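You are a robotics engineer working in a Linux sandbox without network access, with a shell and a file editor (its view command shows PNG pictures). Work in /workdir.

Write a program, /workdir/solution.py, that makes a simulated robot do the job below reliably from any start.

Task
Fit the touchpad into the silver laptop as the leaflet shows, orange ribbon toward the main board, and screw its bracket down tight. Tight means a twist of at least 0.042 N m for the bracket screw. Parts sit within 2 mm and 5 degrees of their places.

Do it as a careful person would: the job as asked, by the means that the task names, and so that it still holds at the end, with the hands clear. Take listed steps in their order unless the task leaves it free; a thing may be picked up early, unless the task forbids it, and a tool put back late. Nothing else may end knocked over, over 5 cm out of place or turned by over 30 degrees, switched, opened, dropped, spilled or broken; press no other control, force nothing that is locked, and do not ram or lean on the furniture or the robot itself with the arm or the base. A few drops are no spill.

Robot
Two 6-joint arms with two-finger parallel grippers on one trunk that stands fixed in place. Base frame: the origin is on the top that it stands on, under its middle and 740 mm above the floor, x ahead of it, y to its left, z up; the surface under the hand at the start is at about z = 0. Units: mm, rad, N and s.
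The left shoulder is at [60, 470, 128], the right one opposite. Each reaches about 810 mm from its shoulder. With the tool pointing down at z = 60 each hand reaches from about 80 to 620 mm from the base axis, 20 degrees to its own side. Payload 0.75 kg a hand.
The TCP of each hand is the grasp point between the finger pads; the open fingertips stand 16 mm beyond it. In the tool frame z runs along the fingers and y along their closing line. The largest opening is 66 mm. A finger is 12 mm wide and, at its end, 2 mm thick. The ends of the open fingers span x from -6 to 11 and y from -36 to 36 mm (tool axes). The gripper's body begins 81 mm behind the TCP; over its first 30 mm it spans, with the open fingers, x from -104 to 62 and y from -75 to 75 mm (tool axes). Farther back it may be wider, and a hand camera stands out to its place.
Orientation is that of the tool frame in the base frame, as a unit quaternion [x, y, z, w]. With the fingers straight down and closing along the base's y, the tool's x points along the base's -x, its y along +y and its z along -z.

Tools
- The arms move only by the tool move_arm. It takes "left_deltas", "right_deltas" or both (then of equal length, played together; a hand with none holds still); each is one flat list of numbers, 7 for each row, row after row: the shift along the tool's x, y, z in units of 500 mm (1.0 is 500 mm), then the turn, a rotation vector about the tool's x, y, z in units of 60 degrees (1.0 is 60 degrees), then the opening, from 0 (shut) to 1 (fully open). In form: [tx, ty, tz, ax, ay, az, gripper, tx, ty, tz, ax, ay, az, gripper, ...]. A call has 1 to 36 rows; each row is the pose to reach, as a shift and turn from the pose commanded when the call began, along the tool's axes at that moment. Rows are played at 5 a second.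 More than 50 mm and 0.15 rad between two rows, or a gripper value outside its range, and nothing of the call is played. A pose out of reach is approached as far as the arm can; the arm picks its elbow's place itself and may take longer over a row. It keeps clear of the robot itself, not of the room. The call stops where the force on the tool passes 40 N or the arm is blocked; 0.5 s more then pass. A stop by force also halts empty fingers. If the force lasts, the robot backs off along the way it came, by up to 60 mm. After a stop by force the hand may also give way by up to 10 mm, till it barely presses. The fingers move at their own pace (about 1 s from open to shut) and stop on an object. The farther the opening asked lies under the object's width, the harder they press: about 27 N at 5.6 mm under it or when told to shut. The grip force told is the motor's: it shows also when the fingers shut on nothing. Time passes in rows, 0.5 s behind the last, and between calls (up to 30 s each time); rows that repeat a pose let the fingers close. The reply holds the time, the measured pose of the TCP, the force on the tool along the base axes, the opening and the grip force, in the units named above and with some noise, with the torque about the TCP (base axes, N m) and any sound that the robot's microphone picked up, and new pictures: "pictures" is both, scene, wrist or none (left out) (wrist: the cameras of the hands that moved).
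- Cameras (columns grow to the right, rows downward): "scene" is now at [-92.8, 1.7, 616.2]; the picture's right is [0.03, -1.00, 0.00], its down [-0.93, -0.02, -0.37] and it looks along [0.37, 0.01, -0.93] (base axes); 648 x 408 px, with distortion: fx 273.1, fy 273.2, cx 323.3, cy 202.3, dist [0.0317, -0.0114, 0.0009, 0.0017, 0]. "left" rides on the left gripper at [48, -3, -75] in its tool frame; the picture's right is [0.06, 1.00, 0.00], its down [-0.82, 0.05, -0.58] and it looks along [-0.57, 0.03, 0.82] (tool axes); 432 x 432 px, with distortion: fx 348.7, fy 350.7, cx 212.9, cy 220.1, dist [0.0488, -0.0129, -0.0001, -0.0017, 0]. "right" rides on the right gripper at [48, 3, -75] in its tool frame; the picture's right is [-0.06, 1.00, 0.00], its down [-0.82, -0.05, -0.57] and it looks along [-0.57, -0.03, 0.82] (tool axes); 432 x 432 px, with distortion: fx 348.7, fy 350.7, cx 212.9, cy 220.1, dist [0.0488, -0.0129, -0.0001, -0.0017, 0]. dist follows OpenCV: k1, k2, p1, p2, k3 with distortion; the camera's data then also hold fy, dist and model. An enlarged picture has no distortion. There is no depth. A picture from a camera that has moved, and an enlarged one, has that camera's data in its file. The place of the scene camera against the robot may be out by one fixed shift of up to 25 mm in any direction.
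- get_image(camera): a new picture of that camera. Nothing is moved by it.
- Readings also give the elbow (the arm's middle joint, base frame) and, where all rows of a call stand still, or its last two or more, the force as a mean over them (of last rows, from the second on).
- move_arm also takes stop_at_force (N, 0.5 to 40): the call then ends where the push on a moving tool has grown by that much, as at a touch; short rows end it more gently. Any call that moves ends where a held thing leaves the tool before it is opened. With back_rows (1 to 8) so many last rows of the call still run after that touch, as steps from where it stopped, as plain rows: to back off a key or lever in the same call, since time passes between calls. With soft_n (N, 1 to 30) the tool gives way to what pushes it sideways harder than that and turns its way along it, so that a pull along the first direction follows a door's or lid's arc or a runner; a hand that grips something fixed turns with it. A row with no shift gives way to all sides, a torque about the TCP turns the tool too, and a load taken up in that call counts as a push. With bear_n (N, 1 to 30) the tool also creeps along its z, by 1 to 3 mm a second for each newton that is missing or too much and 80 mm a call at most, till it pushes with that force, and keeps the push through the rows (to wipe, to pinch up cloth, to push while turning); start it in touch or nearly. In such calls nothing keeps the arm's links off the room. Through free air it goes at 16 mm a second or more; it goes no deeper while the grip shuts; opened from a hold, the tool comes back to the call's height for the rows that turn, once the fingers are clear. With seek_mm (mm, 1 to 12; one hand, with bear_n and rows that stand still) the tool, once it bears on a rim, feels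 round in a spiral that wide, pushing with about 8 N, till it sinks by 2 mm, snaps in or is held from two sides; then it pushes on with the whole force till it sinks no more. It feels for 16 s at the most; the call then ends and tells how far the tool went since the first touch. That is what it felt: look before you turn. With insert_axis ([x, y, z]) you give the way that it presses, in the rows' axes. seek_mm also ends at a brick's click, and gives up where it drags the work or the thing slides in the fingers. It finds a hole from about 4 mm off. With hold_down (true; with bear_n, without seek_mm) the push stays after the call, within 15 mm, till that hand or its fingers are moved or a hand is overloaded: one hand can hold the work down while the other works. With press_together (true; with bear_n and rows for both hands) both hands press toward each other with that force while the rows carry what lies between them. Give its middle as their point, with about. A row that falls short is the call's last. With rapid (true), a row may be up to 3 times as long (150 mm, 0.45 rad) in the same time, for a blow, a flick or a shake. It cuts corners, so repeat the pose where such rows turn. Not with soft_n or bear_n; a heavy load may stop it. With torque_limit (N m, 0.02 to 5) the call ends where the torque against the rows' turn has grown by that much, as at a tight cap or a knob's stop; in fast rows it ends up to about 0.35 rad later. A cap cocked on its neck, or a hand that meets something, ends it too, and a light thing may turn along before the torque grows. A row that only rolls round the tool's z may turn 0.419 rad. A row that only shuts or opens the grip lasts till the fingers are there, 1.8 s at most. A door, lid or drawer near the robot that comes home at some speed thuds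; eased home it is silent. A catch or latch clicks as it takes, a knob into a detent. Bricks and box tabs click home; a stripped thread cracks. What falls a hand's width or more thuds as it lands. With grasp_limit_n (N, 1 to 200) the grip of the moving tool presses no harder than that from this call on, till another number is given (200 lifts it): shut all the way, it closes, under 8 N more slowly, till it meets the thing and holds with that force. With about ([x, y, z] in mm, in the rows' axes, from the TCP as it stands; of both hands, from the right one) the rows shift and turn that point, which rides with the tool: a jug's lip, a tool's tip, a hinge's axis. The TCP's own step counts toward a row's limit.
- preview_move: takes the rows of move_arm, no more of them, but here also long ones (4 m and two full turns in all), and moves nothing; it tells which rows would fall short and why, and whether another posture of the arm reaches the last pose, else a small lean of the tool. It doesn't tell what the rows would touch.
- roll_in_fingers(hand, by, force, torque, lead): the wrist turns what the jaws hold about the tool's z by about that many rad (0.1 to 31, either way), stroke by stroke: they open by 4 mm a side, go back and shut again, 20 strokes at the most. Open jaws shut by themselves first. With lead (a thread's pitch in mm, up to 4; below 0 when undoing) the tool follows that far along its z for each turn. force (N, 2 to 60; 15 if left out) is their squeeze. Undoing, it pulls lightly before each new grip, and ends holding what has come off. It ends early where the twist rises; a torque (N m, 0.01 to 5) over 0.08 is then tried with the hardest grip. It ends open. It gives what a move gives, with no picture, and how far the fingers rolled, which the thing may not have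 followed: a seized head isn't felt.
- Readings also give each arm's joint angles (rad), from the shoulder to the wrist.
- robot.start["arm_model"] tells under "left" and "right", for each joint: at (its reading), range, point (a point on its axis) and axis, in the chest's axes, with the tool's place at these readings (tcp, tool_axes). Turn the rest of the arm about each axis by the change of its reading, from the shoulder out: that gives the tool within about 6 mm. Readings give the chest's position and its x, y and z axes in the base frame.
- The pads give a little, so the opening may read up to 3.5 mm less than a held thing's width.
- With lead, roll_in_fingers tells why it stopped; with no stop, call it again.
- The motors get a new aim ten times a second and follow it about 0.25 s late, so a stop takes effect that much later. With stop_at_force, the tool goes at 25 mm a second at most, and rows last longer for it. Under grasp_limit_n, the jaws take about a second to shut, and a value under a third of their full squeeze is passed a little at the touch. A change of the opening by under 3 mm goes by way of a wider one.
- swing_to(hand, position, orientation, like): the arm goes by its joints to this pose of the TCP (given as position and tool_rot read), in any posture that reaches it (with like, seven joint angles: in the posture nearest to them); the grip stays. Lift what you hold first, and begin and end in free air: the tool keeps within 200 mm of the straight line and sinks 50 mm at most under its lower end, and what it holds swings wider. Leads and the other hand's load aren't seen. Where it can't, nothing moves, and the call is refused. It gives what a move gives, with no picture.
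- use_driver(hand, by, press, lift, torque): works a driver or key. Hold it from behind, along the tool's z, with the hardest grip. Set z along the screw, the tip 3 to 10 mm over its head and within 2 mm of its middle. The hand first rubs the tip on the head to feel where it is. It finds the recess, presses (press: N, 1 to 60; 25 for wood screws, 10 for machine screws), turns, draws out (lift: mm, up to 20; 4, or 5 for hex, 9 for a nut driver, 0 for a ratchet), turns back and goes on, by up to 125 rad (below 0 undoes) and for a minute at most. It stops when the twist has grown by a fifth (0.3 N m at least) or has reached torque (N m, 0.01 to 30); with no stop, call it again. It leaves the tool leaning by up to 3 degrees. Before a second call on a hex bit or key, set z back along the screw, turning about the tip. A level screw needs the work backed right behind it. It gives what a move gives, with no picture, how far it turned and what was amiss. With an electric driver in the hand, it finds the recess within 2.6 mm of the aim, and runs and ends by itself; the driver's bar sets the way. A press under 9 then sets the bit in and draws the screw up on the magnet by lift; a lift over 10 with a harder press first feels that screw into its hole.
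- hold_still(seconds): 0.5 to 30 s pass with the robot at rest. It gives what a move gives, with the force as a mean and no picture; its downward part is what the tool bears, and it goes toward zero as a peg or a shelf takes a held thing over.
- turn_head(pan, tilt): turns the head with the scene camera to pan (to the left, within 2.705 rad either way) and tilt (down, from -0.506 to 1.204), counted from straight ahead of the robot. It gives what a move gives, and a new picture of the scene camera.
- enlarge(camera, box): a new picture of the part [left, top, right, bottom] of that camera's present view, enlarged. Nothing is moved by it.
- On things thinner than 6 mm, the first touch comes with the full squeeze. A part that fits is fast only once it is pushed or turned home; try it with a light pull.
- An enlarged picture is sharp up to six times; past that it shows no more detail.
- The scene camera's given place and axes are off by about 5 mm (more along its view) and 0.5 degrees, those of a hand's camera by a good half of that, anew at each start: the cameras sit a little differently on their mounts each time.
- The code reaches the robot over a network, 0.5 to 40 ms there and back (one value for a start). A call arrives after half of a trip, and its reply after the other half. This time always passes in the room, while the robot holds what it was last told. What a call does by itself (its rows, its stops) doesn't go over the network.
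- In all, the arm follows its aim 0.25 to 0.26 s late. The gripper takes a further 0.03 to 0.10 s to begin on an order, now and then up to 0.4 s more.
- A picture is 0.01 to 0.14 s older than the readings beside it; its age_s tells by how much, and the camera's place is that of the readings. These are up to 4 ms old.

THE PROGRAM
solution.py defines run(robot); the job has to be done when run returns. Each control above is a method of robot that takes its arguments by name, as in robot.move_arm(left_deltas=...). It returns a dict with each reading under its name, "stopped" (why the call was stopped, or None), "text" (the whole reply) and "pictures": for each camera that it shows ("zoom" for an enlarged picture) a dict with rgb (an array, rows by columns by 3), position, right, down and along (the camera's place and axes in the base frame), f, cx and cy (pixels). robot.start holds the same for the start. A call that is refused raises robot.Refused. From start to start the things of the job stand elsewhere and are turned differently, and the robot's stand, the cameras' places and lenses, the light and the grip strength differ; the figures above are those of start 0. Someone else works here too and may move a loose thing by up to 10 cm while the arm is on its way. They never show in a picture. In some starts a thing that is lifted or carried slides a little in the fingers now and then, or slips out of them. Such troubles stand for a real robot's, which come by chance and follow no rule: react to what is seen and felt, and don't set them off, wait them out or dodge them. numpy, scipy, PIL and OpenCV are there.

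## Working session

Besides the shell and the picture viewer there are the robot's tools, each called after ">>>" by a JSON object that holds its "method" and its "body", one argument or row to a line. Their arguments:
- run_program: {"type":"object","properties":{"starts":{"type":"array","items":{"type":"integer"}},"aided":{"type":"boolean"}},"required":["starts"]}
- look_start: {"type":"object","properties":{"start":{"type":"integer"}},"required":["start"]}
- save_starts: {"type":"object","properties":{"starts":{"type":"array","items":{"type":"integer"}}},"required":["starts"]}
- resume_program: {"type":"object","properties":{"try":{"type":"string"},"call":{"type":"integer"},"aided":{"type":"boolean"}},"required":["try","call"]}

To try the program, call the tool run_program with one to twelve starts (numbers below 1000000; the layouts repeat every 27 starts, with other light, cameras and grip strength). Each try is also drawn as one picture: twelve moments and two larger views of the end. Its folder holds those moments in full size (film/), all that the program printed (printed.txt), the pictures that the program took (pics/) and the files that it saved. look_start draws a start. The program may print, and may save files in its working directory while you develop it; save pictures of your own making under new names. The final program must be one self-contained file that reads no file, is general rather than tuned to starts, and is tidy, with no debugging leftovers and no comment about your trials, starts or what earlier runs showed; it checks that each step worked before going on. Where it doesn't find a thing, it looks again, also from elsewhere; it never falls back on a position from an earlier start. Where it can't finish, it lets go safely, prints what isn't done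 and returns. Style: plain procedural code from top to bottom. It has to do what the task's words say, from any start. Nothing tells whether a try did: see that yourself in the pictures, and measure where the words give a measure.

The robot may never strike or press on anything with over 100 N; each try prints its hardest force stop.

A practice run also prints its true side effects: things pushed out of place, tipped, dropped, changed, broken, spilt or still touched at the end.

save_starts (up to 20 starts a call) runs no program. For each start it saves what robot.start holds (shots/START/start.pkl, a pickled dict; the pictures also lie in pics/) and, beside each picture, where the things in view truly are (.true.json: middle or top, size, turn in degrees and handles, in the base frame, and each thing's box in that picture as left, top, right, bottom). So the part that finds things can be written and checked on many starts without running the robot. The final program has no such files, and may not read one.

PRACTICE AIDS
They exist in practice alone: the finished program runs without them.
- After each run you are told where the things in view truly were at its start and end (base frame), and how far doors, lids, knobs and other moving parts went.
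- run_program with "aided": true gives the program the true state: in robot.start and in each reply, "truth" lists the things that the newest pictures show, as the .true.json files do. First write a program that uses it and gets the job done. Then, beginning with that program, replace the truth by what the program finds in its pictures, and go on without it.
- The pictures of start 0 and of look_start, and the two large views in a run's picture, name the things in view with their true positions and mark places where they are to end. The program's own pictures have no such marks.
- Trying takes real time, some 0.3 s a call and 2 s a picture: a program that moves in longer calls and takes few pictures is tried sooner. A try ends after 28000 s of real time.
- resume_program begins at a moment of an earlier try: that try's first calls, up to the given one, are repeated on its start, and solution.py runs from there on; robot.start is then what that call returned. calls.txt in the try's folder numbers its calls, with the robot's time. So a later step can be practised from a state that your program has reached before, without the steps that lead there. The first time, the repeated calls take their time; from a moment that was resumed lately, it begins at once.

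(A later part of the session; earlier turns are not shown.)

```bash
cd /workdir; python3 -c "
import json,pickle
names=set()
for i in range(40):
    for c in ['scene','left','right']:
        for x in json.load(open(f'shots/{i}/pics/000_{c}.true.json'))['things']:
            if 'size' not in x: print(i,c,x)
            names.add((x['name'],tuple(x.get('size',[]))))
print(sorted(names))
for i in range(20):
    s=pickle.load(open(f'shots/{i}/start.pkl','rb'))
    print(i,s['left_position'],s['right_position'],s['head pan, tilt'],s['pictures']['scene']['f'],s['pictures']['left']['f'],s['pictures']['scene']['position'],s['chest position'],s['pictures']['left']['dist'])
" | cut -c1-300
cat > solution.py <<'EOF'
import numpy as np, pickle
from scipy.spatial.transform import Rotation as Rot
def proj(p,P):
    d=np.array(P,float)-p['position']
    x,y,z=d@p['right'],d@p['down'],d@p['along']
    return p['cx']+p['f']*x/z,p['cy']+p['f']*y/z
def run(robot):
    s=robot.start
    print(s.get('truth'))
    rows=[]
    L=[];R=[]
    for i in range(1,11):
        L+= [ (60*i/10)/500, (300*i/10)/500, -100*i/10/500,0,0,0,1]
        R+= [ (20*i/10)/500, -(250*i/10)/500, -30*i/10/500,0,0,0,1]
    r=robot.move_arm(left_deltas=L,right_deltas=R,pictures='both')
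    print(r['text']); print(r.keys())
    p=r['pictures']['scene']
    T=r['truth']
    print(T)
    out=[]
    def z(P,h):
        u,v=proj(p,P)
        q=robot.enlarge(camera='scene',box=[u-h*1.5,v-h,u+h*1.5,v+h])
        zz=q['pictures']['zoom']
        print({k:(v if k!='rgb' else v.shape) for k,v in zz.items()})
        out.append(zz)
    z([140,30,8],34)
    z([140,30,8],20)
    z([277,342,14],20)
    z([190,367,14],20)
    z([14,-237,10],24)
    z([325,-286,76],34)
    r=robot.turn_head(pan=0.05,tilt=0.7)
    p=r['pictures']['scene']
    z([497,49,133],70)
    for dy in (130,0,-130):
        for dz in (60,-60):
            z([497+dz*0.6+dy*0.12,49+dy,133+dz],34)
EOF
```

```text
14 scene {'name': 'flat brown box left lid wing', 'centre': [319.0, -706.0, 2.0], 'handles': [[330.0, -694.0, 2.0]], 'moves': 'turns', 'axis': [1.0, 0.0, 0.0], 'pivot': [317.0, -723.0, 2.0], 'now': 0.0, 'shut_open': [90.0, 0.0], 'box': [551, 124, 578, 156]}
14 left {'name': 'flat brown box left lid wing', 'centre': [319.0, -706.0, 2.0], 'handles': [[330.0, -694.0, 2.0]], 'moves': 'turns', 'axis': [1.0, 0.0, 0.0], 'pivot': [317.0, -723.0, 2.0], 'now': 0.0, 'shut_open': [90.0, 0.0]}
14 right {'name': 'flat brown box left lid wing', 'centre': [319.0, -706.0, 2.0], 'handles': [[330.0, -694.0, 2.0]], 'moves': 'turns', 'axis': [1.0, 0.0, 0.0], 'pivot': [317.0, -723.0, 2.0], 'now': 0.0, 'shut_open': [90.0, 0.0]}
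[('blue drive carton', (36.0, 92.0, 18.0)), ('duct tape', (115.0, 115.0, 48.0)), ('flat brown box left lid wing', ()), ('green memory carton', (40.0, 84.0, 18.0)), ('green touchpad', (96.0, 54.0, 4.0)), ('leaflet', (420.0, 193.0, 265.0)), ('mug', (116.0, 78.0, 95.0)), ('parts board', (160.0, 190.0, 
0 [342.7, 81.2, 209.4] [303.1, -181.5, 288.4] [0.026, 1.19] 273.1 348.7 [-92.8   1.7 616.2] [0.0, -0.2, 128.0] [ 0.0488 -0.0129 -0.0001 -0.0017  0.    ]
1 [328.0, 128.6, 210.0] [321.7, -144.5, 240.9] [0.339, 1.131] 318.7 348.7 [-91.   24.2 620.4] [0.0, 0.0, 128.2] [ 0.0488 -0.0129 -0.0001 -0.0017  0.    ]
2 [345.3, 69.3, 208.7] [305.6, -176.6, 248.5] [-0.01, 1.183] 305.0 348.7 [-9.200e+01 -6.000e-01  6.167e+02] [-0.0, -0.1, 128.1] [ 0.0488 -0.0129 -0.0001 -0.0017  0.    ]
3 [340.9, 89.6, 237.9] [398.4, -302.9, 210.4] [0.147, 1.101] 272.6 348.7 [-84.8  11.1 622.6] [-0.0, -0.1, 127.8] [ 0.0488 -0.0129 -0.0001 -0.0017  0.    ]
4 [339.4, 95.8, 241.6] [287.8, -205.9, 312.7] [0.187, 1.082] 247.5 348.7 [-83.7  14.4 624.1] [-0.0, -0.1, 128.1] [ 0.0488 -0.0129 -0.0001 -0.0017  0.    ]
5 [335.4, 106.2, 209.9] [371.4, -188.8, 210.1] [0.187, 1.154] 278.3 348.7 [-90.3  13.2 618.8] [0.1, -0.0, 127.9] [ 0.0488 -0.0129 -0.0001 -0.0017  0.    ]
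6 [331.0, 119.0, 209.8] [367.6, -196.4, 210.3] [0.49, 1.201] 244.3 348.7 [-101.5   31.2  615.5] [-0.1, 0.2, 127.9] [ 0.0488 -0.0129 -0.0001 -0.0017  0.    ]
7 [334.7, 110.7, 209.4] [344.0, -237.1, 243.6] [0.103, 1.119] 265.1 348.7 [-86.2   7.7 621.3] [0.1, 0.2, 128.0] [ 0.0488 -0.0129 -0.0001 -0.0017  0.    ]
8 [345.3, 68.1, 209.0] [362.2, -206.5, 210.2] [0.122, 1.201] 325.3 348.7 [-94.2   8.1 615.6] [-0.0, 0.1, 127.9] [ 0.0488 -0.0129 -0.0001 -0.0017  0.    ]
9 [334.9, 107.3, 209.6] [394.6, -306.5, 211.1] [0.099, 0.949] 270.8 348.7 [-71.    8.9 635.3] [-0.1, 0.3, 128.0] [ 0.0488 -0.0129 -0.0001 -0.0017  0.    ]
10 [298.1, 189.8, 262.8] [346.5, -67.6, 239.8] [0.698, 1.201] 254.3 348.7 [-109.2   42.6  615.6] [0.2, -0.1, 128.1] [ 0.0488 -0.0129 -0.0001 -0.0017  0.    ]
11 [334.1, 110.9, 209.6] [312.8, -163.1, 242.1] [0.093, 1.077] 280.7 348.7 [-82.1   7.2 624.5] [0.0, -0.0, 128.2] [ 0.0488 -0.0129 -0.0001 -0.0017  0.    ]
12 [340.9, 87.6, 208.8] [269.1, -229.7, 329.7] [0.278, 1.117] 253.8 348.7 [-88.4  20.4 621.4] [-0.0, -0.1, 128.0] [ 0.0488 -0.0129 -0.0001 -0.0017  0.    ]
13 [288.2, 10.9, 208.4] [326.0, -260.2, 252.2] [0.038, 1.178] 305.7 348.7 [-91.7   2.7 617. ] [0.1, -0.1, 128.0] [ 0.0488 -0.0129 -0.0001 -0.0017  0.    ]
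14 [287.7, 15.7, 208.8] [390.6, -347.4, 239.0] [-0.038, 1.201] 243.1 348.7 [-93.8  -2.5 615.5] [-0.1, -0.1, 128.0] [ 0.0488 -0.0129 -0.0001 -0.0017  0.    ]
15 [340.2, 92.3, 232.9] [318.2, -152.4, 210.4] [0.379, 1.169] 251.6 348.7 [-95.5  25.7 617.7] [0.0, -0.1, 128.1] [ 0.0488 -0.0129 -0.0001 -0.0017  0.    ]
16 [276.1, 83.9, 271.1] [388.4, -269.7, 211.0] [0.119, 1.096] 256.9 348.7 [-84.1   9.1 623.1] [0.1, 0.2, 128.2] [ 0.0488 -0.0129 -0.0001 -0.0017  0.    ]
17 [349.8, 228.6, 238.8] [349.2, -52.3, 208.7] [0.339, 1.203] 257.0 348.7 [-97.8  21.9 615.4] [0.1, -0.1, 128.0] [ 0.0488 -0.0129 -0.0001 -0.0017  0.    ]
18 [318.2, 152.3, 235.7] [327.5, -129.4, 209.4] [0.138, 0.93] 265.8 348.7 [-70.1  12.4 636.8] [0.0, -0.1, 128.2] [ 0.0488 -0.0129 -0.0001 -0.0017  0.    ]
19 [287.4, 15.3, 209.2] [328.6, -258.2, 248.6] [-0.072, 1.203] 300.4 348.7 [-94.2  -4.6 615.4] [-0.1, -0.0, 128.0] [ 0.0488 -0.0129 -0.0001 -0.0017  0.    ]
```

>>> {"method": "run_program", "body": {
  "starts": [0],
  "aided": true
}}

```text
start 0: the program ran to its end; ended at 4 s after 15 calls; force stops 0; side effects: none; picture: runs/004_start0/film.png
truly, at the start (base frame, mm): green touchpad middle [277.0, 342.0, 14.0], turned -103.0 degrees; touchpad bracket middle [190.0, 367.0, 16.0], turned -108.0 degrees; leaflet middle [497.0, 49.0, 133.0], turned -97.0 degrees; small screwdriver middle [325.0, -286.0, 76.0], turned -85.0 degrees; silver laptop middle [208.0, 30.0, 10.0], turned -90.0 degrees; screwdriver stand middle [324.0, -285.0, 23.0], turned -85.0 degrees; parts board middle [234.0, 354.0, 6.0], turned -106.0 degrees; duct tape middle [530.0, -390.0, 24.0], turned -90.0 degrees; screw rack middle [14.0, -237.0, 7.0], turned -77.0 degrees; mug middle [520.0, 430.0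, 48.0], turned 60.0 degrees
truly, at the end (base frame, mm): green touchpad middle [277.0, 342.0, 14.0], turned -103.0 degrees; touchpad bracket middle [190.0, 367.0, 16.0], turned -108.0 degrees; small screwdriver middle [325.0, -286.0, 76.0], turned -85.0 degrees; parts board middle [234.0, 354.0, 6.0], turned -106.0 degrees; blue drive carton middle [250.0, -560.0, 9.0], turned -95.0 degrees; screwdriver stand middle [324.0, -285.0, 23.0], turned -85.0 degrees; mug middle [520.0, 430.0, 48.0], turned 60.0 degrees; green memory carton middle [110.0, -570.0, 9.0], turned -86.0 degrees; duct tape middle [530.0, -390.0, 24.0], turned -90.0 degrees; flat brown box left back ear middle [232.0, -696.0, 2.0], turned to 0.0 degrees (shut 90.0, open 0.0); flat brown box left lid wing middle [319.0, -706.0, 2.0], turned to 0.0 degrees (shut 90.0, open 0.0); flat brown box left side middle [143.0, -696.0, 2.0], turned to 0.0 degrees (shut 90.0, open 0.0)
truly, parts that move: flat brown box left back ear turns from 90 (shut) to 0 (open) degrees: 0 at the start, 0 to 0 on the way, 0 at the end; flat brown box left lid wing turns from 90 (shut) to 0 (open) degrees: 0 at the start, 0 to 0 on the way, 0 at the end; flat brown box left side turns from 90 (shut) to 0 (open) degrees: 0 at the start, 0 to 0 on the way, 0 at the end
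), 'right': array([ 0.0261, -0.9997,  0.    ]), 'down': array([-0.9282, -0.0242, -0.3714]), 'along': array([ 0.3713,  0.0097, -0.9285]), 'f': 2814.5, 'cx': 1823.8, 'cy': 405.6, 'age_s': 0.022, 'rgb': (411, 648, 3)}
{'position': array([-92.8,   1.7, 616.2]), 'right': array([ 0.0261, -0.9997,  0.    ]), 'down': array([-0.9282, -0.0242, -0.3714]), 'along': array([ 0.3713,  0.0097, -0.9285]), 'f': 2342.3, 'cx': -608.5, 'cy': -305.0, 'age_s': 0.042, 'rgb': (411, 648, 3)}
{'position': array([-92.8,   1.7, 616.2]), 'right': array([ 0.0261, -0.9997,  0.    ]), 'down': array([-0.9282, -0.0242, -0.3714]), 'along': array([ 0.3713,  0.0097, -0.9285]), 'f': 1657.0, 'cx': -423.2, 'cy': 658.5, 'age_s': 0.029, 'rgb': (411, 648, 3)}
{'position': array([-53.4,   5.3, 659.7]), 'right': array([ 0.0497, -0.9988,  0.    ]), 'down': array([-0.6437, -0.032 , -0.7646]), 'along': array([ 0.7636,  0.038 , -0.6445]), 'f': 803.4, 'cx': 341.3, 'cy': 156.2, 'age_s': 0.046, 'rgb': (411, 648, 3)}
{'position': array([-53.4,   5.3, 659.7]), 'right': array([ 0.0497, -0.9988,  0.    ]), 'down': array([-0.6437, -0.032 , -0.7646]), 'along': array([ 0.7636,  0.038 , -0.6445]), 'f': 1651.1, 'cx': 632.1, 'cy': 283.1, 'age_s': 0.043, 'rgb': (411, 648, 3)}
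{'position': array([-53.4,   5.3, 659.7]), 'right': array([ 0.0497, -0.9988,  0.    ]), 'down': array([-0.6437, -0.032 , -0.7646]), 'along': array([ 0.7636,  0.038 , -0.6445]), 'f': 1653.0, 'cx': 631.2, 'cy': -7.3, 'age_s': 0.029, 'rgb': (411, 648, 3)}
{'position': array([-53.4,   5.3, 659.7]), 'right': array([ 0.0497, -0.9988,  0.    ]), 'down': array([-0.6437, -0.032 , -0.7646]), 'along': array([ 0.7637,  0.038 , -0.6445]), 'f': 1651.1, 'cx': 356.1, 'cy': 254.3, 'age_s': 0.026, 'rgb': (411, 648, 3)}
{'position': array([-53.4,   5.3, 659.7]), 'right': array([ 0.0497, -0.9988,  0.    ]), 'down': array([-0.6437, -0.032 , -0.7646]), 'along': array([ 0.7637,  0.038 , -0.6445]), 'f': 1655.0, 'cx': 362.7, 'cy': -42.5, 'age_s': 0.022, 'rgb': (411, 648, 3)}
{'position': array([-53.4,   5.3, 659.7]), 'right': array([ 0.0497, -0.9988,  0.    ]), 'down': array([-0.6437, -0.032 , -0.7646]), 'along': array([ 0.7637,  0.038 , -0.6445]), 'f': 1651.1, 'cx': 67.2, 'cy': 223.5, 'age_s': 0.019, 'rgb': (411, 648, 3)}
{'position': array([-53.4,   5.3, 659.7]), 'right': array([ 0.0497, -0.9988,  0.    ]), 'down': array([-0.6437, -0.032 , -0.7646]), 'along': array([ 0.7637,  0.038 , -0.6445]), 'f': 1653.0, 'cx': 82.5, 'cy': -78.1, 'age_s': 0.015, 'rgb': (411, 648, 3)}
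```

```bash
cd /workdir; ls runs/004_start0 runs/004_start0/pics; head -c 6000 runs/004_start0/printed.txt; cat runs/004_start0/calls.txt
mkdir -p tools; cat > tools/mont.py <<'EOF'
#!/usr/bin/env python3
import sys,cv2,numpy as np,os
def mont(files,out,cols=3,scale=1.0,label=True):
    ims=[cv2.imread(f) if isinstance(f,str) else f.copy() for f in files]
    if scale!=1: ims=[cv2.resize(m,None,fx=scale,fy=scale,interpolation=cv2.INTER_CUBIC if scale>1 else cv2.INTER_AREA) for m in ims]
    H=max(m.shape[0] for m in ims);W=max(m.shape[1] for m in ims)
    rows=(len(ims)+cols-1)//cols
    C=np.zeros((rows*H,cols*W,3),np.uint8)
    for i,m in enumerate(ims):
        if m.ndim==2: m=cv2.cvtColor(m,cv2.COLOR_GRAY2BGR)
        if label and isinstance(files[i],str): cv2.putText(m,os.path.basename(files[i])[:-4],(4,14),0,0.5,(0,255,255),1)
        C[i//cols*H:i//cols*H+m.shape[0],i%cols*W:i%cols*W+m.shape[1]]=m
    cv2.imwrite(out,C)
if __name__=='__main__':
    mont(sys.argv[4:],sys.argv[1],int(sys.argv[2]),float(sys.argv[3]))
EOF
chmod +x tools/mont.py
```

```text
runs/004_start0:
calls.txt
film
film.png
pics
printed.txt
solution.py

runs/004_start0/pics:
000_left.json
000_left.png
000_right.json
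000_right.png
000_scene.json
000_scene.png
001_left.json
001_left.png
001_right.json
001_right.png
001_scene.json
001_scene.png
002_zoom.json
002_zoom.png
003_zoom.json
003_zoom.png
004_zoom.json
004_zoom.png
005_zoom.json
005_zoom.png
006_zoom.json
006_zoom.png
007_zoom.json
007_zoom.png
008_scene.json
008_scene.png
009_zoom.json
009_zoom.png
010_zoom.json
010_zoom.png
011_zoom.json
011_zoom.png
012_zoom.json
012_zoom.png
013_zoom.json
013_zoom.png
014_zoom.json
014_zoom.png
015_zoom.json
015_zoom.png
[{'name': 'green touchpad', 'centre': [277.0, 342.0, 14.0], 'size': [96.0, 54.0, 4.0], 'yaw': -103.0, 'tilt': 0, 'foot_top_z': [12.0, 16.0]}, {'name': 'touchpad bracket', 'centre': [190.0, 367.0, 16.0], 'size': [128.0, 40.0, 8.0], 'yaw': -108.0, 'tilt': 0, 'foot_top_z': [12.0, 20.0]}, {'name': 'leaflet', 'centre': [497.0, 49.0, 133.0], 'size': [420.0, 193.0, 265.0], 'yaw': -97.0, 'tilt': 0, 'foot_top_z': [0.0, 265.0]}, {'name': 'small screwdriver', 'centre': [325.0, -286.0, 76.0], 'size': [19.0, 19.0, 136.0], 'yaw': -85.0, 'tilt': 1, 'foot_top_z': [8.0, 144.0]}, {'name': 'silver laptop', 'centre': [208.0, 30.0, 10.0], 'size': [325.0, 231.0, 19.0], 'yaw': -90.0, 'tilt': 0, 'foot_top_z': [0.0, 19.0]}, {'name': 'screwdriver stand', 'centre': [324.0, -285.0, 23.0], 'size': [68.0, 66.0, 46.0], 'yaw': -85.0, 'tilt': 0, 'foot_top_z': [0.0, 46.0]}, {'name': 'parts board', 'centre': [234.0, 354.0, 6.0], 'size': [160.0, 190.0, 12.0], 'yaw': -106.0, 'tilt': 0, 'foot_top_z': [0.0, 12.0]}, {'name': 'duct tape', 'centre': [530.0, -390.0, 24.0], 'size': [115.0, 115.0, 48.0], 'yaw': -90.0, 'tilt': 0, 'foot_top_z': [0.0, 48.0]}, {'name': 'screw rack', 'centre': [14.0, -237.0, 7.0], 'size': [130.0, 40.0, 13.0], 'yaw': -77.0, 'tilt': 0, 'foot_top_z': [0.0, 13.0]}, {'name': 'mug', 'centre': [520.0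, 430.0, 48.0], 'size': [116.0, 78.0, 95.0], 'yaw': 60.0, 'tilt': 0, 'foot_top_z': [0.0, 95.0], 'handles': [[547.0, 476.0, 56.0]]}]
t: 2.6
left_position: [286.2, 380.4, 313.1]
left_tool_rot: [0.003, 1.0, 0.002, -0.004]
left_wrist_force: [3.8, -1.5, 3.5]
left_moment: [0.0, -0.23, 0.03]
left_gripper_width: 65.9
left_gripper_force: 0.1
left_joint angles: [0.377, -0.339, 0.0, 1.632, 0.002, 1.859, 0.372]
left_elbow: [20.1, 485.9, 431.0]
right_position: [286.1, -430.3, 320.5]
right_tool_rot: [-0.001, 1.0, 0.003, -0.005]
right_wrist_force: [5.4, 1.6, 3.7]
right_moment: [0.08, -0.24, 0.01]
right_gripper_width: 65.9
right_gripper_force: 0.0
right_joint angles: [0.168, -0.375, 0.0, 1.637, 0.007, 1.888, 0.168]
right_elbow: [5.8, -479.0, 429.0]
left joints allow a turn about the tool's z of: [3.316, -2.618]
right joints allow a turn about the tool's z of: [2.793, -3.142]
chest position: [0.0, -0.2, 128.0]
chest axes: [[1.0, 0.0, 0.0], [0.0, 1.0, 0.0], [0.0, 0.0, 1.0]]
head pan, tilt: [0.026, 1.19]
dict_keys(['stopped', 'text', 't', 'left_position', 'left_tool_rot', 'left_wrist_force', 'left_moment', 'left_gripper_width', 'left_gripper_force', 'left_joint angles', 'left_elbow', 'right_position', 'right_tool_rot', 'right_wrist_force', 'right_moment', 'right_gripper_width', 'right_gripper_force', 'right_joint angles', 'right_elbow', "left joints allow a turn about the tool's z of", "right joints allow a turn about the tool's z of", 'chest position', 'chest axes', 'head pan, tilt', 'truth', 'pictures'])
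[{'name': 'green touchpad', 'centre': [277.0, 342.0, 14.0], 'size': [96.0, 54.0, 4.0], 'yaw': -103.0, 'tilt': 0, 'foot_top_z': [12.0, 16.0]}, {'name': 'touchpad bracket', 'centre': [190.0, 367.0, 16.0], 'size': [128.0, 40.0, 8.0], 'yaw': -108.0, 'tilt': 0, 'foot_top_z': [12.0, 20.0]}, {'name': 'small screwdriver', 'centre': [325.0, -286.0, 76.0], 'size': [19.0, 19.0, 136.0], 'yaw': -85.0, 'tilt': 1, 'foot_top_z': [8.0, 144.0]}, {'name': 'parts board', 'centre': [234.0, 354.0, 6.0], 'size': [160.0, 190.0, 12.0], 'yaw': -106.0, 'tilt': 0, 'foot_top_z': [0.0, 12.0]}, {'name': 'blue drive carton', 'centre': [250.0, -560.0, 9.0], 'size': [36.0, 92.0, 18.0], 'yaw': -95.0, 'tilt': 0, 'foot_top_z': [0.0, 18.0]}, {'name': 'screwdriver stand', 'centre': [324.0, -285.0, 23.0], 'size': [68.0, 66.0, 46.0], 'yaw': -85.0, 'tilt': 0, 'foot_top_z': [0.0, 46.0]}, {'name': 'mug', 'centre': [520.0, 430.0, 48.0], 'size': [116.0, 78.0, 95.0], 'yaw': 60.0, 'tilt': 0, 'foot_top_z': [0.0, 95.0], 'handles': [[547.0, 476.0, 56.0]]}, {'name': 'green memory carton', 'centre': [110.0, -570.0, 9.0], 'size': [40.0, 84.0, 18.0], 'yaw': -86.0, 'tilt': 0, 'foot_top_z': [0.0, 18.0]}, {'name': 'duct tape', 'centre': [530.0, -390.0, 24.0], 'size': [115.0, 115.0, 48.0], 'yaw': -90.0, 'tilt': 0, 'foot_top_z': [0.0, 48.0]}, {'name': 'flat brown box left back ear', 'centre': [232.0, -696.0, 2.0], 'handles': [[251.0, -705.0, 2.0]], 'moves': 'turns', 'axis': [0.0, -1.0, 0.0], 'pivot': [206.0, -695.0, 2.0], 'now': 0.0, 'shut_open': [90.0, 0.0]}, {'name': 'flat brown box left lid wing', 'centre': [319.0, -706.0, 2.0], 'handles': [[329.0, -694.0, 2.0]], 'moves': 'turns', 'axis': [1.0, 0.0, 0.0], 'pivot': [317.0, -723.0, 2.0], 'now': 0.0, 'shut_open': [90.0, 0.0]}, {'name': 'flat brown box left side', 'centre': [143.0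, -696.0, 2.0], 'moves': 'turns', 'axis': [1.0, 0.0, 0.0], 'pivot': [143.0, -719.0, 2.0], 'now': 0.0, 'shut_open': [90.0, 0.0]}]
{'position': array([-92.8,   1.7, 616.2]), 'right': array([ 0.0261, -0.9997,  0.    ]), 'down': array([-0.9282, -0.0242, -0.3714]), 'along': array([ 0.3713,  0.0097, -0.9285]), 'f': 1649.2, 'cx': 380.1, 'cy': 182.4, 'age_s': 0.033, 'rgb': (411, 648, 3)}
{'position': array([-92.8,   1.7, 616.2]), 'right': array([ 0.0261, -0.9997,  0.    ]), 'down': array([-0.9282, -0.0242, -0.3714]), 'along': array([ 0.3713,  0.0097, -0.9285]), 'f': 2803.3, 'cx': 419.4, 'cy': 166.5, 'age_s': 0.029, 'rgb': (411, 648, 3)}
{'position': array([-92.8,   1.7, 616.2]), 'right': array([ 0.0261, -0.9997,  0.    ]), 'down': array([-0.9282, -0.0242, -0.3714]), 'along': array([ 0.3713,  0.0097, -0.9285]), 'f': 2808.9, 'cx': 1644.1, 'cy': 716.5, 'age_s': 0.026, 'rgb': (411, 648, 3)}
{'position': array([-92.8,   1.7, 616.2]), 'right': array([ 0.0261, -0.9997,  0.    ]), 'down': array([-0.9282, -0.0242, -0.3714]), 'along': array([ 0.3713,  0.0097, -0.9285]), 'f': 2814.5, 'cx': 1823.8, 'cy': 405.6, 'age_s': 0.022, 'rgb': (411, 648, 3)}
{'position': array([-92.8,   1.7, 616.2]), 'right': array([ 0.0261, -0.9997,  0.    ]), 'down': array([-0.9282, -0.0242, -0.3714]), 'along': array([ 0.3713,  0.0097, -0.9285]), 'f': 2342.3, 'cx': -608.5, 'cy': -305.0, 'age_s': 0.042, 'rgb': 1 2.6 s move_arm
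2 2.6 s enlarge
3 2.6 s enlarge
4 2.7 s enlarge
5 2.7 s enlarge
6 2.7 s enlarge
7 2.7 s enlarge
8 4.1 s turn_head
9 4.1 s enlarge
10 4.2 s enlarge
11 4.2 s enlarge
12 4.2 s enlarge
13 4.2 s enlarge
14 4.3 s enlarge
15 4.3 s enlarge
```

```bash
cd /workdir/runs/004_start0/pics; ../../../tools/mont.py /tmp/a.png 2 1.3 00[2-7]_zoom.png; ../../../tools/mont.py /tmp/b.png 3 1 010_zoom.png 012_zoom.png 014_zoom.png 011_zoom.png 013_zoom.png 015_zoom.png 009_zoom.png
```

```text
(no output)
```

View /tmp/a.png

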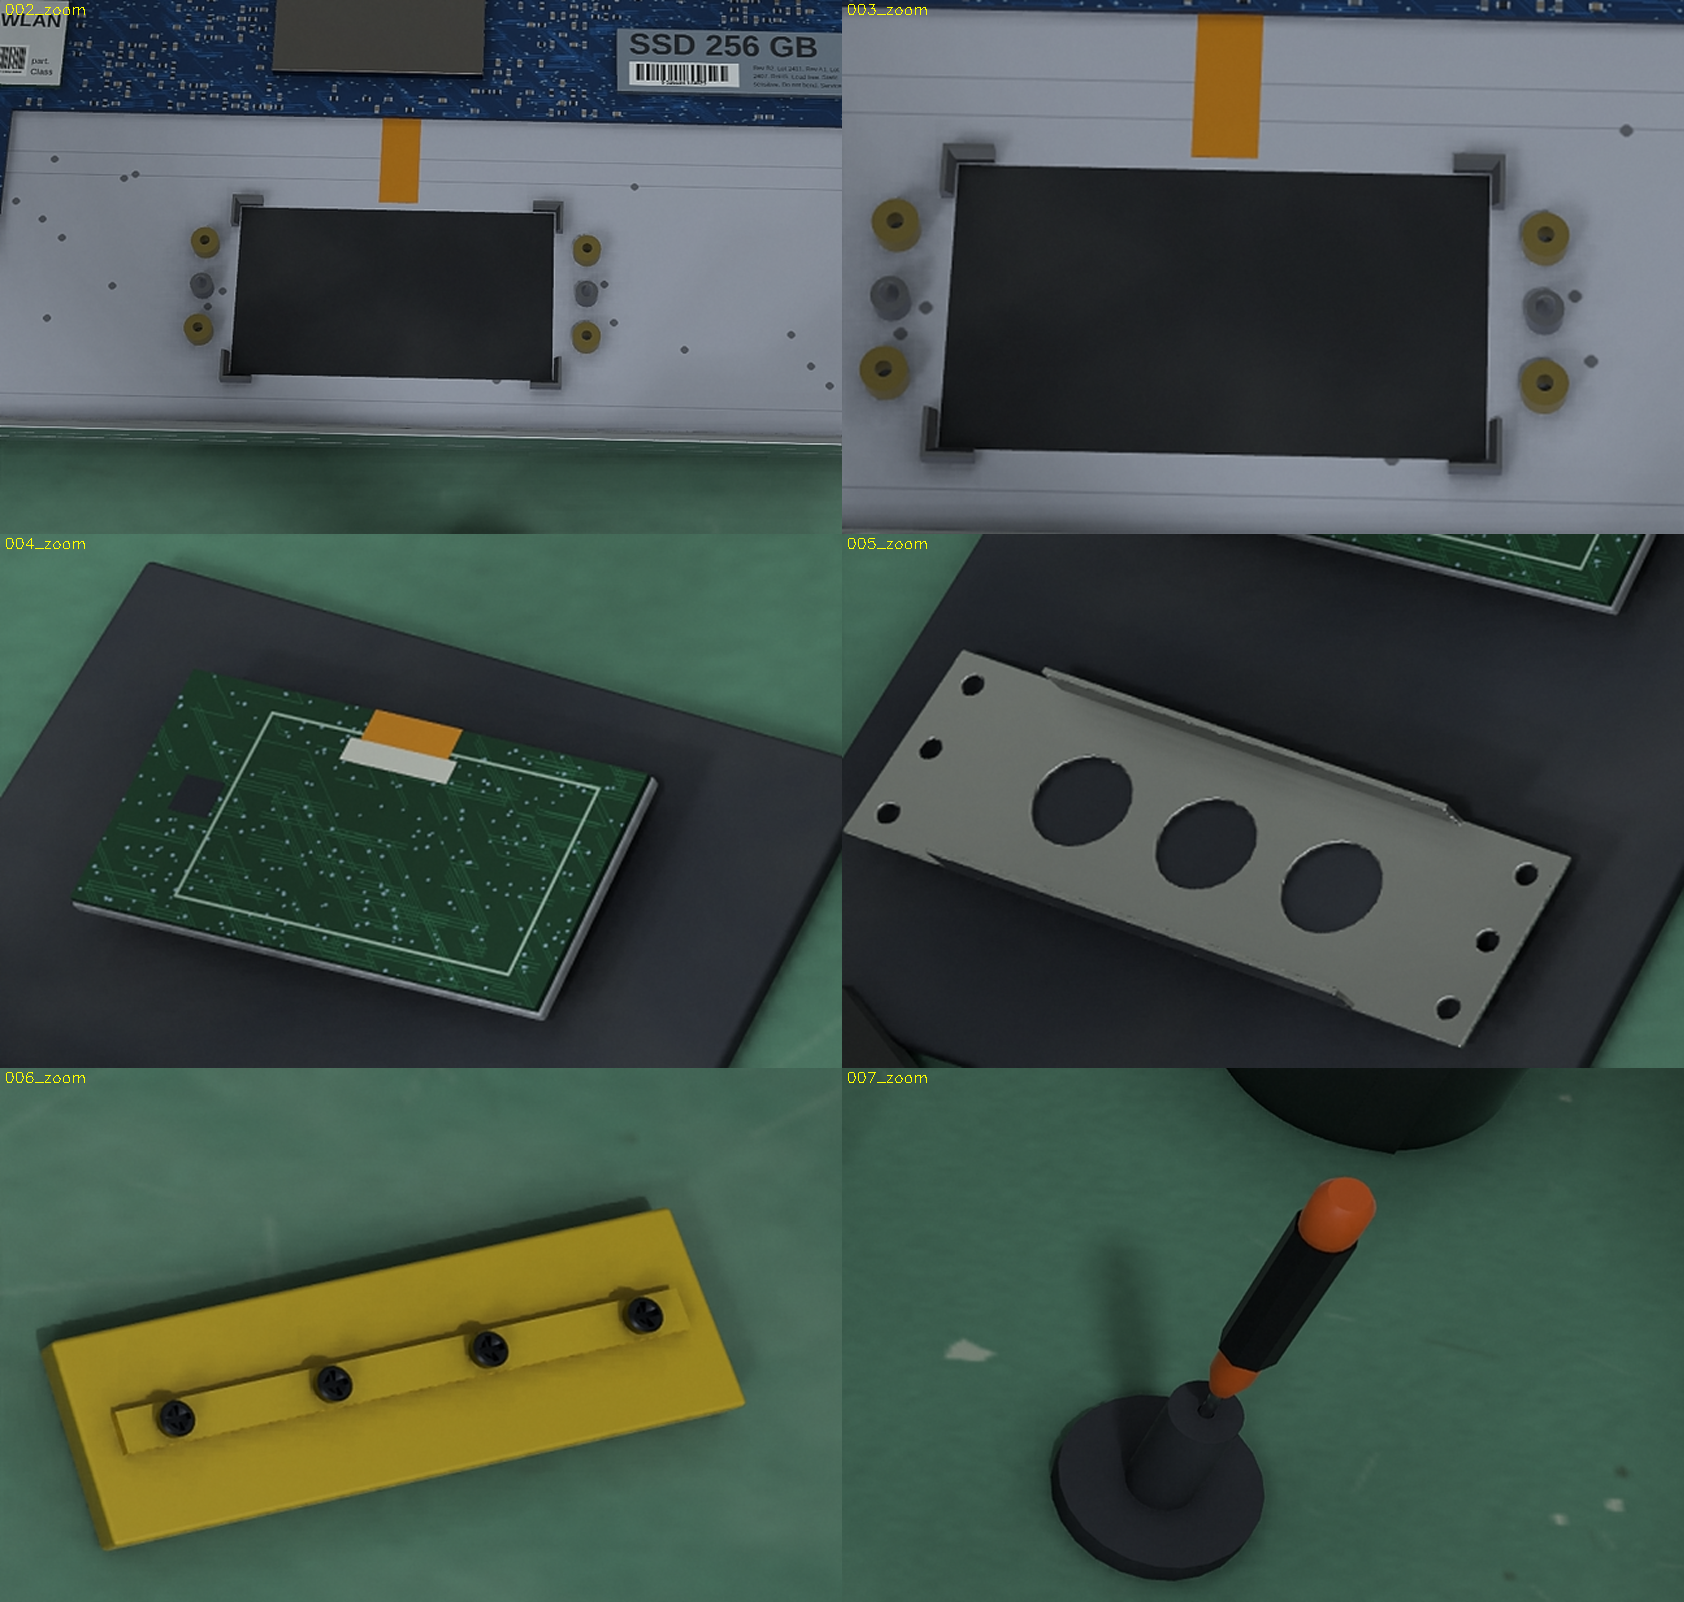

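View /tmp/b.png

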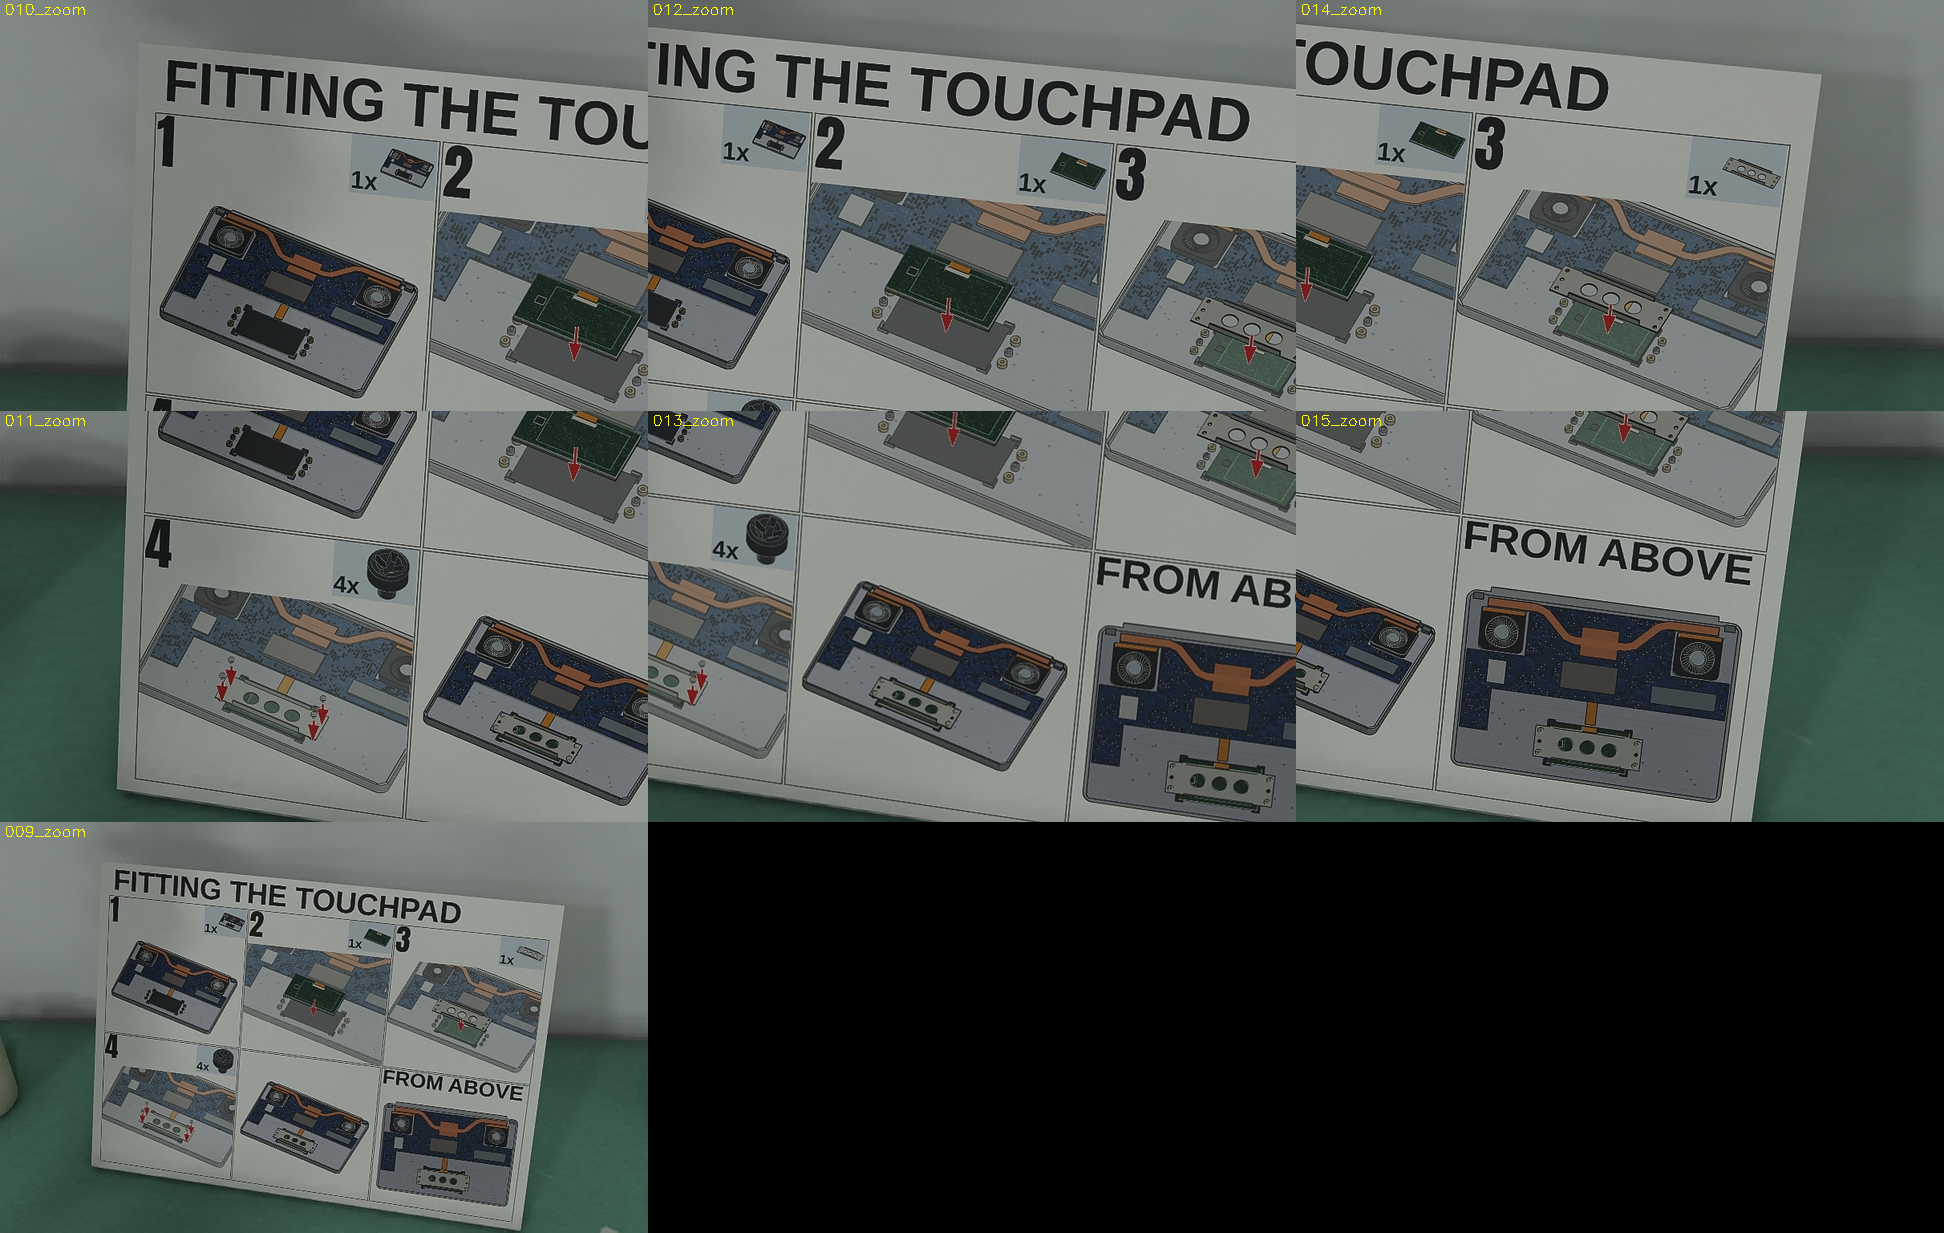

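```bash
cd /workdir; mkdir -p src; cat > src/x0.py <<'EOF'
import numpy as np, pickle, time
from scipy.spatial.transform import Rotation as Rot
DOWN=np.diag([-1.,1,-1])
S={}
LOG=[]
def Rz(a): return Rot.from_euler('z',a,degrees=True).as_matrix()
def note(r,what=None):
    S['r']={**S.get('r',{}),**r}
    d={k:v for k,v in r.items() if k!='pictures'}
    d['what']=what; d['cmd']={h:(S[h][0].copy(),S[h][1].copy()) for h in ('left','right') if h in S}
    LOG.append(d)
    pickle.dump(LOG,open('log.pkl','wb'))
    return r
def read(h):
    return np.array(S['r'][h+'_position'],float),Rot.from_quat(S['r'][h+'_tool_rot']).as_matrix()
def init(robot):
    S['robot']=robot; note(robot.start)
    for h in ('left','right'):
        S[h]=read(h); S[h+'g']=min(1,S['r'][h+'_gripper_width']/66)
def go(h,p,R=None,g=None,step=30,hold=1,**kw):
    p0,R0=S[h]
    p=np.array(p,float); R=R0 if R is None else R
    g=S[h+'g'] if g is None else g
    d=R0.T@(p-p0); w=Rot.from_matrix(R0.T@R).as_rotvec()
    n=int(max(1,np.ceil(np.linalg.norm(d)/step),np.ceil(np.linalg.norm(w)/0.12)))
    rows=[]
    for i in list(range(1,n+1))+[n]*hold:
        rows+=list(d*i/n/500)+list(w*i/n/(np.pi/3))+[g]
    r=S['robot'].move_arm(**{h+'_deltas':[float(x) for x in rows]},**kw)
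    S[h]=(p,R); S[h+'g']=g
    note(r,'go')
    q,Q=read(h)
    print(len(LOG)-1,h,'cmd',p.round(1),'err',(q-p).round(1),'rot',np.degrees(Rot.from_matrix(Q@R.T).as_rotvec()).round(2),'F',r[h+'_wrist_force'],'M',r[h+'_moment'],'w',r[h+'_gripper_width'],r[h+'_gripper_force'],r['stopped'])
    return r
def pic(c):
    return note(S['robot'].get_image(camera=c),'pic '+c)['pictures'][c]
def zoom(c,box):
    return note(S['robot'].enlarge(camera=c,box=[float(b) for b in box]),'zoom '+c)['pictures']['zoom']
def proj(p,P):
    d=np.array(P,float)-p['position']
    x,y,z=d@p['right'],d@p['down'],d@p['along']
    return p['cx']+p['f']*x/z,p['cy']+p['f']*y/z
def szoom(P,h):
    u,v=proj(S['scene'],P)
    return zoom('scene',[u-h*1.5,v-h,u+h*1.5,v+h])
EOF
cat src/x0.py - > solution.py <<'EOF'
def run(robot):
    init(robot)
    S['scene']=note(robot.turn_head(pan=0,tilt=1.2))['pictures']['scene']
    go('left',[170,60,150],Rz(-90)@DOWN)
    go('left',[140,30,80])
    pic('left'); zoom('left',[0,0,432,432])
    go('left',[140,30,45])
    pic('left'); zoom('left',[0,0,432,432]); szoom([140,30,40],50)
    go('left',[140,30,45],g=0.1,hold=6)
    zoom('left',[0,0,432,432]); zoom('left',[160,110,270,220]); szoom([140,30,30],25)
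    go('left',[170,60,150],g=1)
    go('left',[277,342,150],Rz(-103)@DOWN)
    go('left',[277,342,60]); zoom('left',[0,0,432,432])
    go('left',[190,367,60]); zoom('left',[0,0,432,432])
    go('left',[250,367,200])
    go('right',[200,-150,250])
    go('right',[140,30,150],Rz(90)@DOWN)
    go('right',[140,30,60]); zoom('right',[0,0,432,432]); pic('scene')
    go('right',[140,-28,45],g=0.2); zoom('right',[0,0,432,432]); zoom('right',[140,50,290,200])
    go('right',[150,-28,45],DOWN); zoom('right',[0,0,432,432]); zoom('right',[140,50,290,200]); pic('scene')
    go('right',[150,-100,100])
    go('right',[100,-237,100])
    go('right',[14,-237,70]); zoom('right',[0,0,432,432]); pic('scene')
    go('right',[-10,-237,45]); zoom('right',[0,0,432,432]);zoom('right',[110,100,320,310])
EOF
```

```text
(no output)
```

>>> {"method": "run_program", "body": {
  "starts": [0],
  "aided": true
}}

```text
start 0: the program ran to its end; ended at 37 s after 40 calls; force stops 0; side effects: none; picture: runs/005_start0/film.png
truly, at the start (base frame, mm): green touchpad middle [277.0, 342.0, 14.0], turned -103.0 degrees; touchpad bracket middle [190.0, 367.0, 16.0], turned -108.0 degrees; leaflet middle [497.0, 49.0, 133.0], turned -97.0 degrees; small screwdriver middle [325.0, -286.0, 76.0], turned -85.0 degrees; silver laptop middle [208.0, 30.0, 10.0], turned -90.0 degrees; screwdriver stand middle [324.0, -285.0, 23.0], turned -85.0 degrees; parts board middle [234.0, 354.0, 6.0], turned -106.0 degrees; duct tape middle [530.0, -390.0, 24.0], turned -90.0 degrees; screw rack middle [14.0, -237.0, 7.0], turned -77.0 degrees; mug middle [520.0, 430.0, 48.0], turned 60.0 degrees
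truly, at the end (base frame, mm): green touchpad middle [277.0, 342.0, 14.0], turned -103.0 degrees; touchpad bracket middle [190.0, 367.0, 16.0], turned -108.0 degrees; bracket screw middle [3.0, -190.0, 14.0], turned -77.0 degrees; screw rack middle [14.0, -237.0, 7.0], turned -77.0 degrees; parts board middle [234.0, 354.0, 6.0], turned -106.0 degrees; mug middle [520.0, 430.0, 48.0], turned 60.0 degrees; screwdriver stand middle [324.0, -285.0, 23.0], turned -85.0 degrees; small screwdriver middle [325.0, -286.0, 76.0], turned -85.0 degrees; silver laptop middle [208.0, 30.0, 10.0], turned -90.0 degrees; leaflet middle [497.0, 49.0, 133.0], turned -97.0 degrees; blue drive carton middle [250.0, -560.0, 9.0], turned -95.0 degrees
2 left cmd [170.  60. 150.] err [ 0.4 -0.3 -5.9] rot [ 0.97 -0.16  0.32] F [3.3, -10.4, 1.0] M [0.26, 0.0, -0.01] w 65.9 0.1 None
3 left cmd [140.  30.  80.] err [1.5 0.6 5.5] rot [-0.32 -0.49  0.16] F [-0.2, 1.0, 3.3] M [0.2, 0.09, 0.01] w 65.9 0.0 None
6 left cmd [140.  30.  45.] err [ 1.4 -0.4  6.8] rot [-0.49 -0.49  0.08] F [0.7, -1.2, 4.4] M [0.23, 0.09, 0.04] w 65.9 0.0 None
10 left cmd [140.  30.  45.] err [2.4 0.2 5. ] rot [-0.24 -0.73  0.16] F [0.1, -1.0, 2.4] M [0.22, 0.12, 0.04] w 6.5 0.0 None
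14 left cmd [170.  60. 150.] err [  0.    2.3 -11. ] rot [ 1.38 -0.08 -0.08] F [0.1, -1.2, -4.8] M [-0.18, -0.14, 0.0] w 65.7 0.0 None
15 left cmd [277. 342. 150.] err [-0.3  1.3 -1.5] rot [-0.5  -0.11  0.09] F [4.7, -2.9, 1.3] M [0.14, 0.1, -0.01] w 65.7 0.1 None
16 left cmd [277. 342.  60.] err [-0.1 -0.6  4.5] rot [-0.72 -0.57  0.09] F [0.8, -0.1, 3.4] M [0.17, 0.18, -0.06] w 65.7 0.0 None
18 left cmd [190. 367.  60.] err [ 3.1 -3.3  1.9] rot [-0.88 -0.55  0.25] F [5.3, -3.0, -0.9] M [-0.15, -0.18, 0.04] w 65.7 0.0 None
20 left cmd [250. 367. 200.] err [-2.7  1.3 -0.8] rot [-0.52 -0.27  0.09] F [-4.5, 0.8, -4.6] M [-0.06, -0.23, 0.04] w 65.7 0.0 None
21 right cmd [ 200. -150.  250.] err [ 1.7  0.9 -2.3] rot [-0.69  0.23  0.  ] F [4.0, 7.9, 4.3] M [-0.17, 0.17, 0.0] w 65.9 0.1 None
22 right cmd [140.  30. 150.] err [ 2.4 -1.6 -1.5] rot [-0.32 -0.49 -0.08] F [-1.3, -11.8, -4.0] M [0.21, 0.04, -0.05] w 65.9 0.0 None
23 right cmd [140.  30.  60.] err [ 3.5 -0.4  5. ] rot [ 0.24 -0.57 -0.16] F [0.9, 1.3, 2.5] M [-0.2, 0.12, -0.04] w 65.9 0.0 None
26 right cmd [140. -28.  45.] err [ 1.1  0.3 -8.4] rot [-1.05 -0.41 -0.16] F [2.0, 11.2, -1.5] M [-0.24, 0.09, -0.01] w 13.5 0.0 None
29 right cmd [150. -28.  45.] err [ 0.3 -1.7 -7.2] rot [-1.15 -0.46  0.11] F [0.4, 2.4, -2.5] M [0.03, 0.05, -0.01] w 13.5 0.0 None
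33 right cmd [ 150. -100.  100.] err [ 0.8  2.2 -2.9] rot [-0.34 -0.46 -0.11] F [2.3, 9.0, -1.5] M [0.25, -0.02, -0.02] w 13.5 0.0 None
34 right cmd [ 100. -237.  100.] err [ 1.6  2.1 -1.1] rot [ 0.11 -0.57 -0.23] F [1.4, 6.5, 0.3] M [0.08, 0.07, -0.03] w 13.5 0.1 None
35 right cmd [  14. -237.   70.] err [1.1 0.8 2.5] rot [ 0.57 -0.8  -0.23] F [-0.4, 0.9, 4.7] M [-0.2, 0.0, -0.02] w 13.5 0.1 None
38 right cmd [ -10. -237.   45.] err [2.2 1.1 2.8] rot [ 0.57 -0.8  -0.23] F [-0.1, 1.4, 3.4] M [-0.18, -0.02, -0.03] w 13.5 0.1 None
```

```bash
cd /workdir/runs/005_start0/pics; ls *.png | tr '\n' ' '; python3 -c "
import pickle
L=pickle.load(open('../log.pkl','rb'))
seen=set()
for l in L:
    for t in l.get('truth',[]):
        if 'screw' in t['name'] and str(t) not in seen: seen.add(str(t)); print(t)
"; F=($(ls *.png)); ../../../tools/mont.py /tmp/a.png 3 1.0 ${F[@]:4:10}; ../../../tools/mont.py /tmp/b.png 3 1.0 ${F[@]:14:12}
```

```text
000_left.png 000_right.png 000_scene.png 001_scene.png 004_left.png 005_zoom.png 008_left.png 009_zoom.png 010_zoom.png 012_zoom.png 013_zoom.png 014_zoom.png 019_zoom.png 021_zoom.png 027_zoom.png 028_scene.png 030_zoom.png 031_zoom.png 033_zoom.png 034_zoom.png 035_scene.png 039_zoom.png 040_scene.png 042_zoom.png 043_zoom.png {'name': 'small screwdriver', 'centre': [325.0, -286.0, 76.0], 'size': [19.0, 19.0, 136.0], 'yaw': -85.0, 'tilt': 1, 'foot_top_z': [8.0, 144.0]}
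{'name': 'screwdriver stand', 'centre': [324.0, -285.0, 23.0], 'size': [68.0, 66.0, 46.0], 'yaw': -85.0, 'tilt': 0, 'foot_top_z': [0.0, 46.0]}
{'name': 'screw rack', 'centre': [14.0, -237.0, 7.0], 'size': [130.0, 40.0, 13.0], 'yaw': -77.0, 'tilt': 0, 'foot_top_z': [0.0, 13.0]}
{'name': 'bracket screw', 'centre': [3.0, -190.0, 14.0], 'size': [7.0, 7.0, 8.0], 'yaw': -77.0, 'tilt': 0, 'foot_top_z': [10.0, 18.0]}
{'name': 'bracket screw', 'centre': [10.0, -221.0, 14.0], 'size': [7.0, 7.0, 8.0], 'yaw': -77.0, 'tilt': 0, 'foot_top_z': [10.0, 18.0]}
{'name': 'bracket screw', 'centre': [18.0, -253.0, 14.0], 'size': [7.0, 7.0, 8.0], 'yaw': -77.0, 'tilt': 0, 'foot_top_z': [10.0, 18.0]}
{'name': 'bracket screw', 'centre': [25.0, -284.0, 14.0], 'size': [7.0, 7.0, 8.0], 'yaw': -77.0, 'tilt': 0, 'foot_top_z': [10.0, 18.0]}
```

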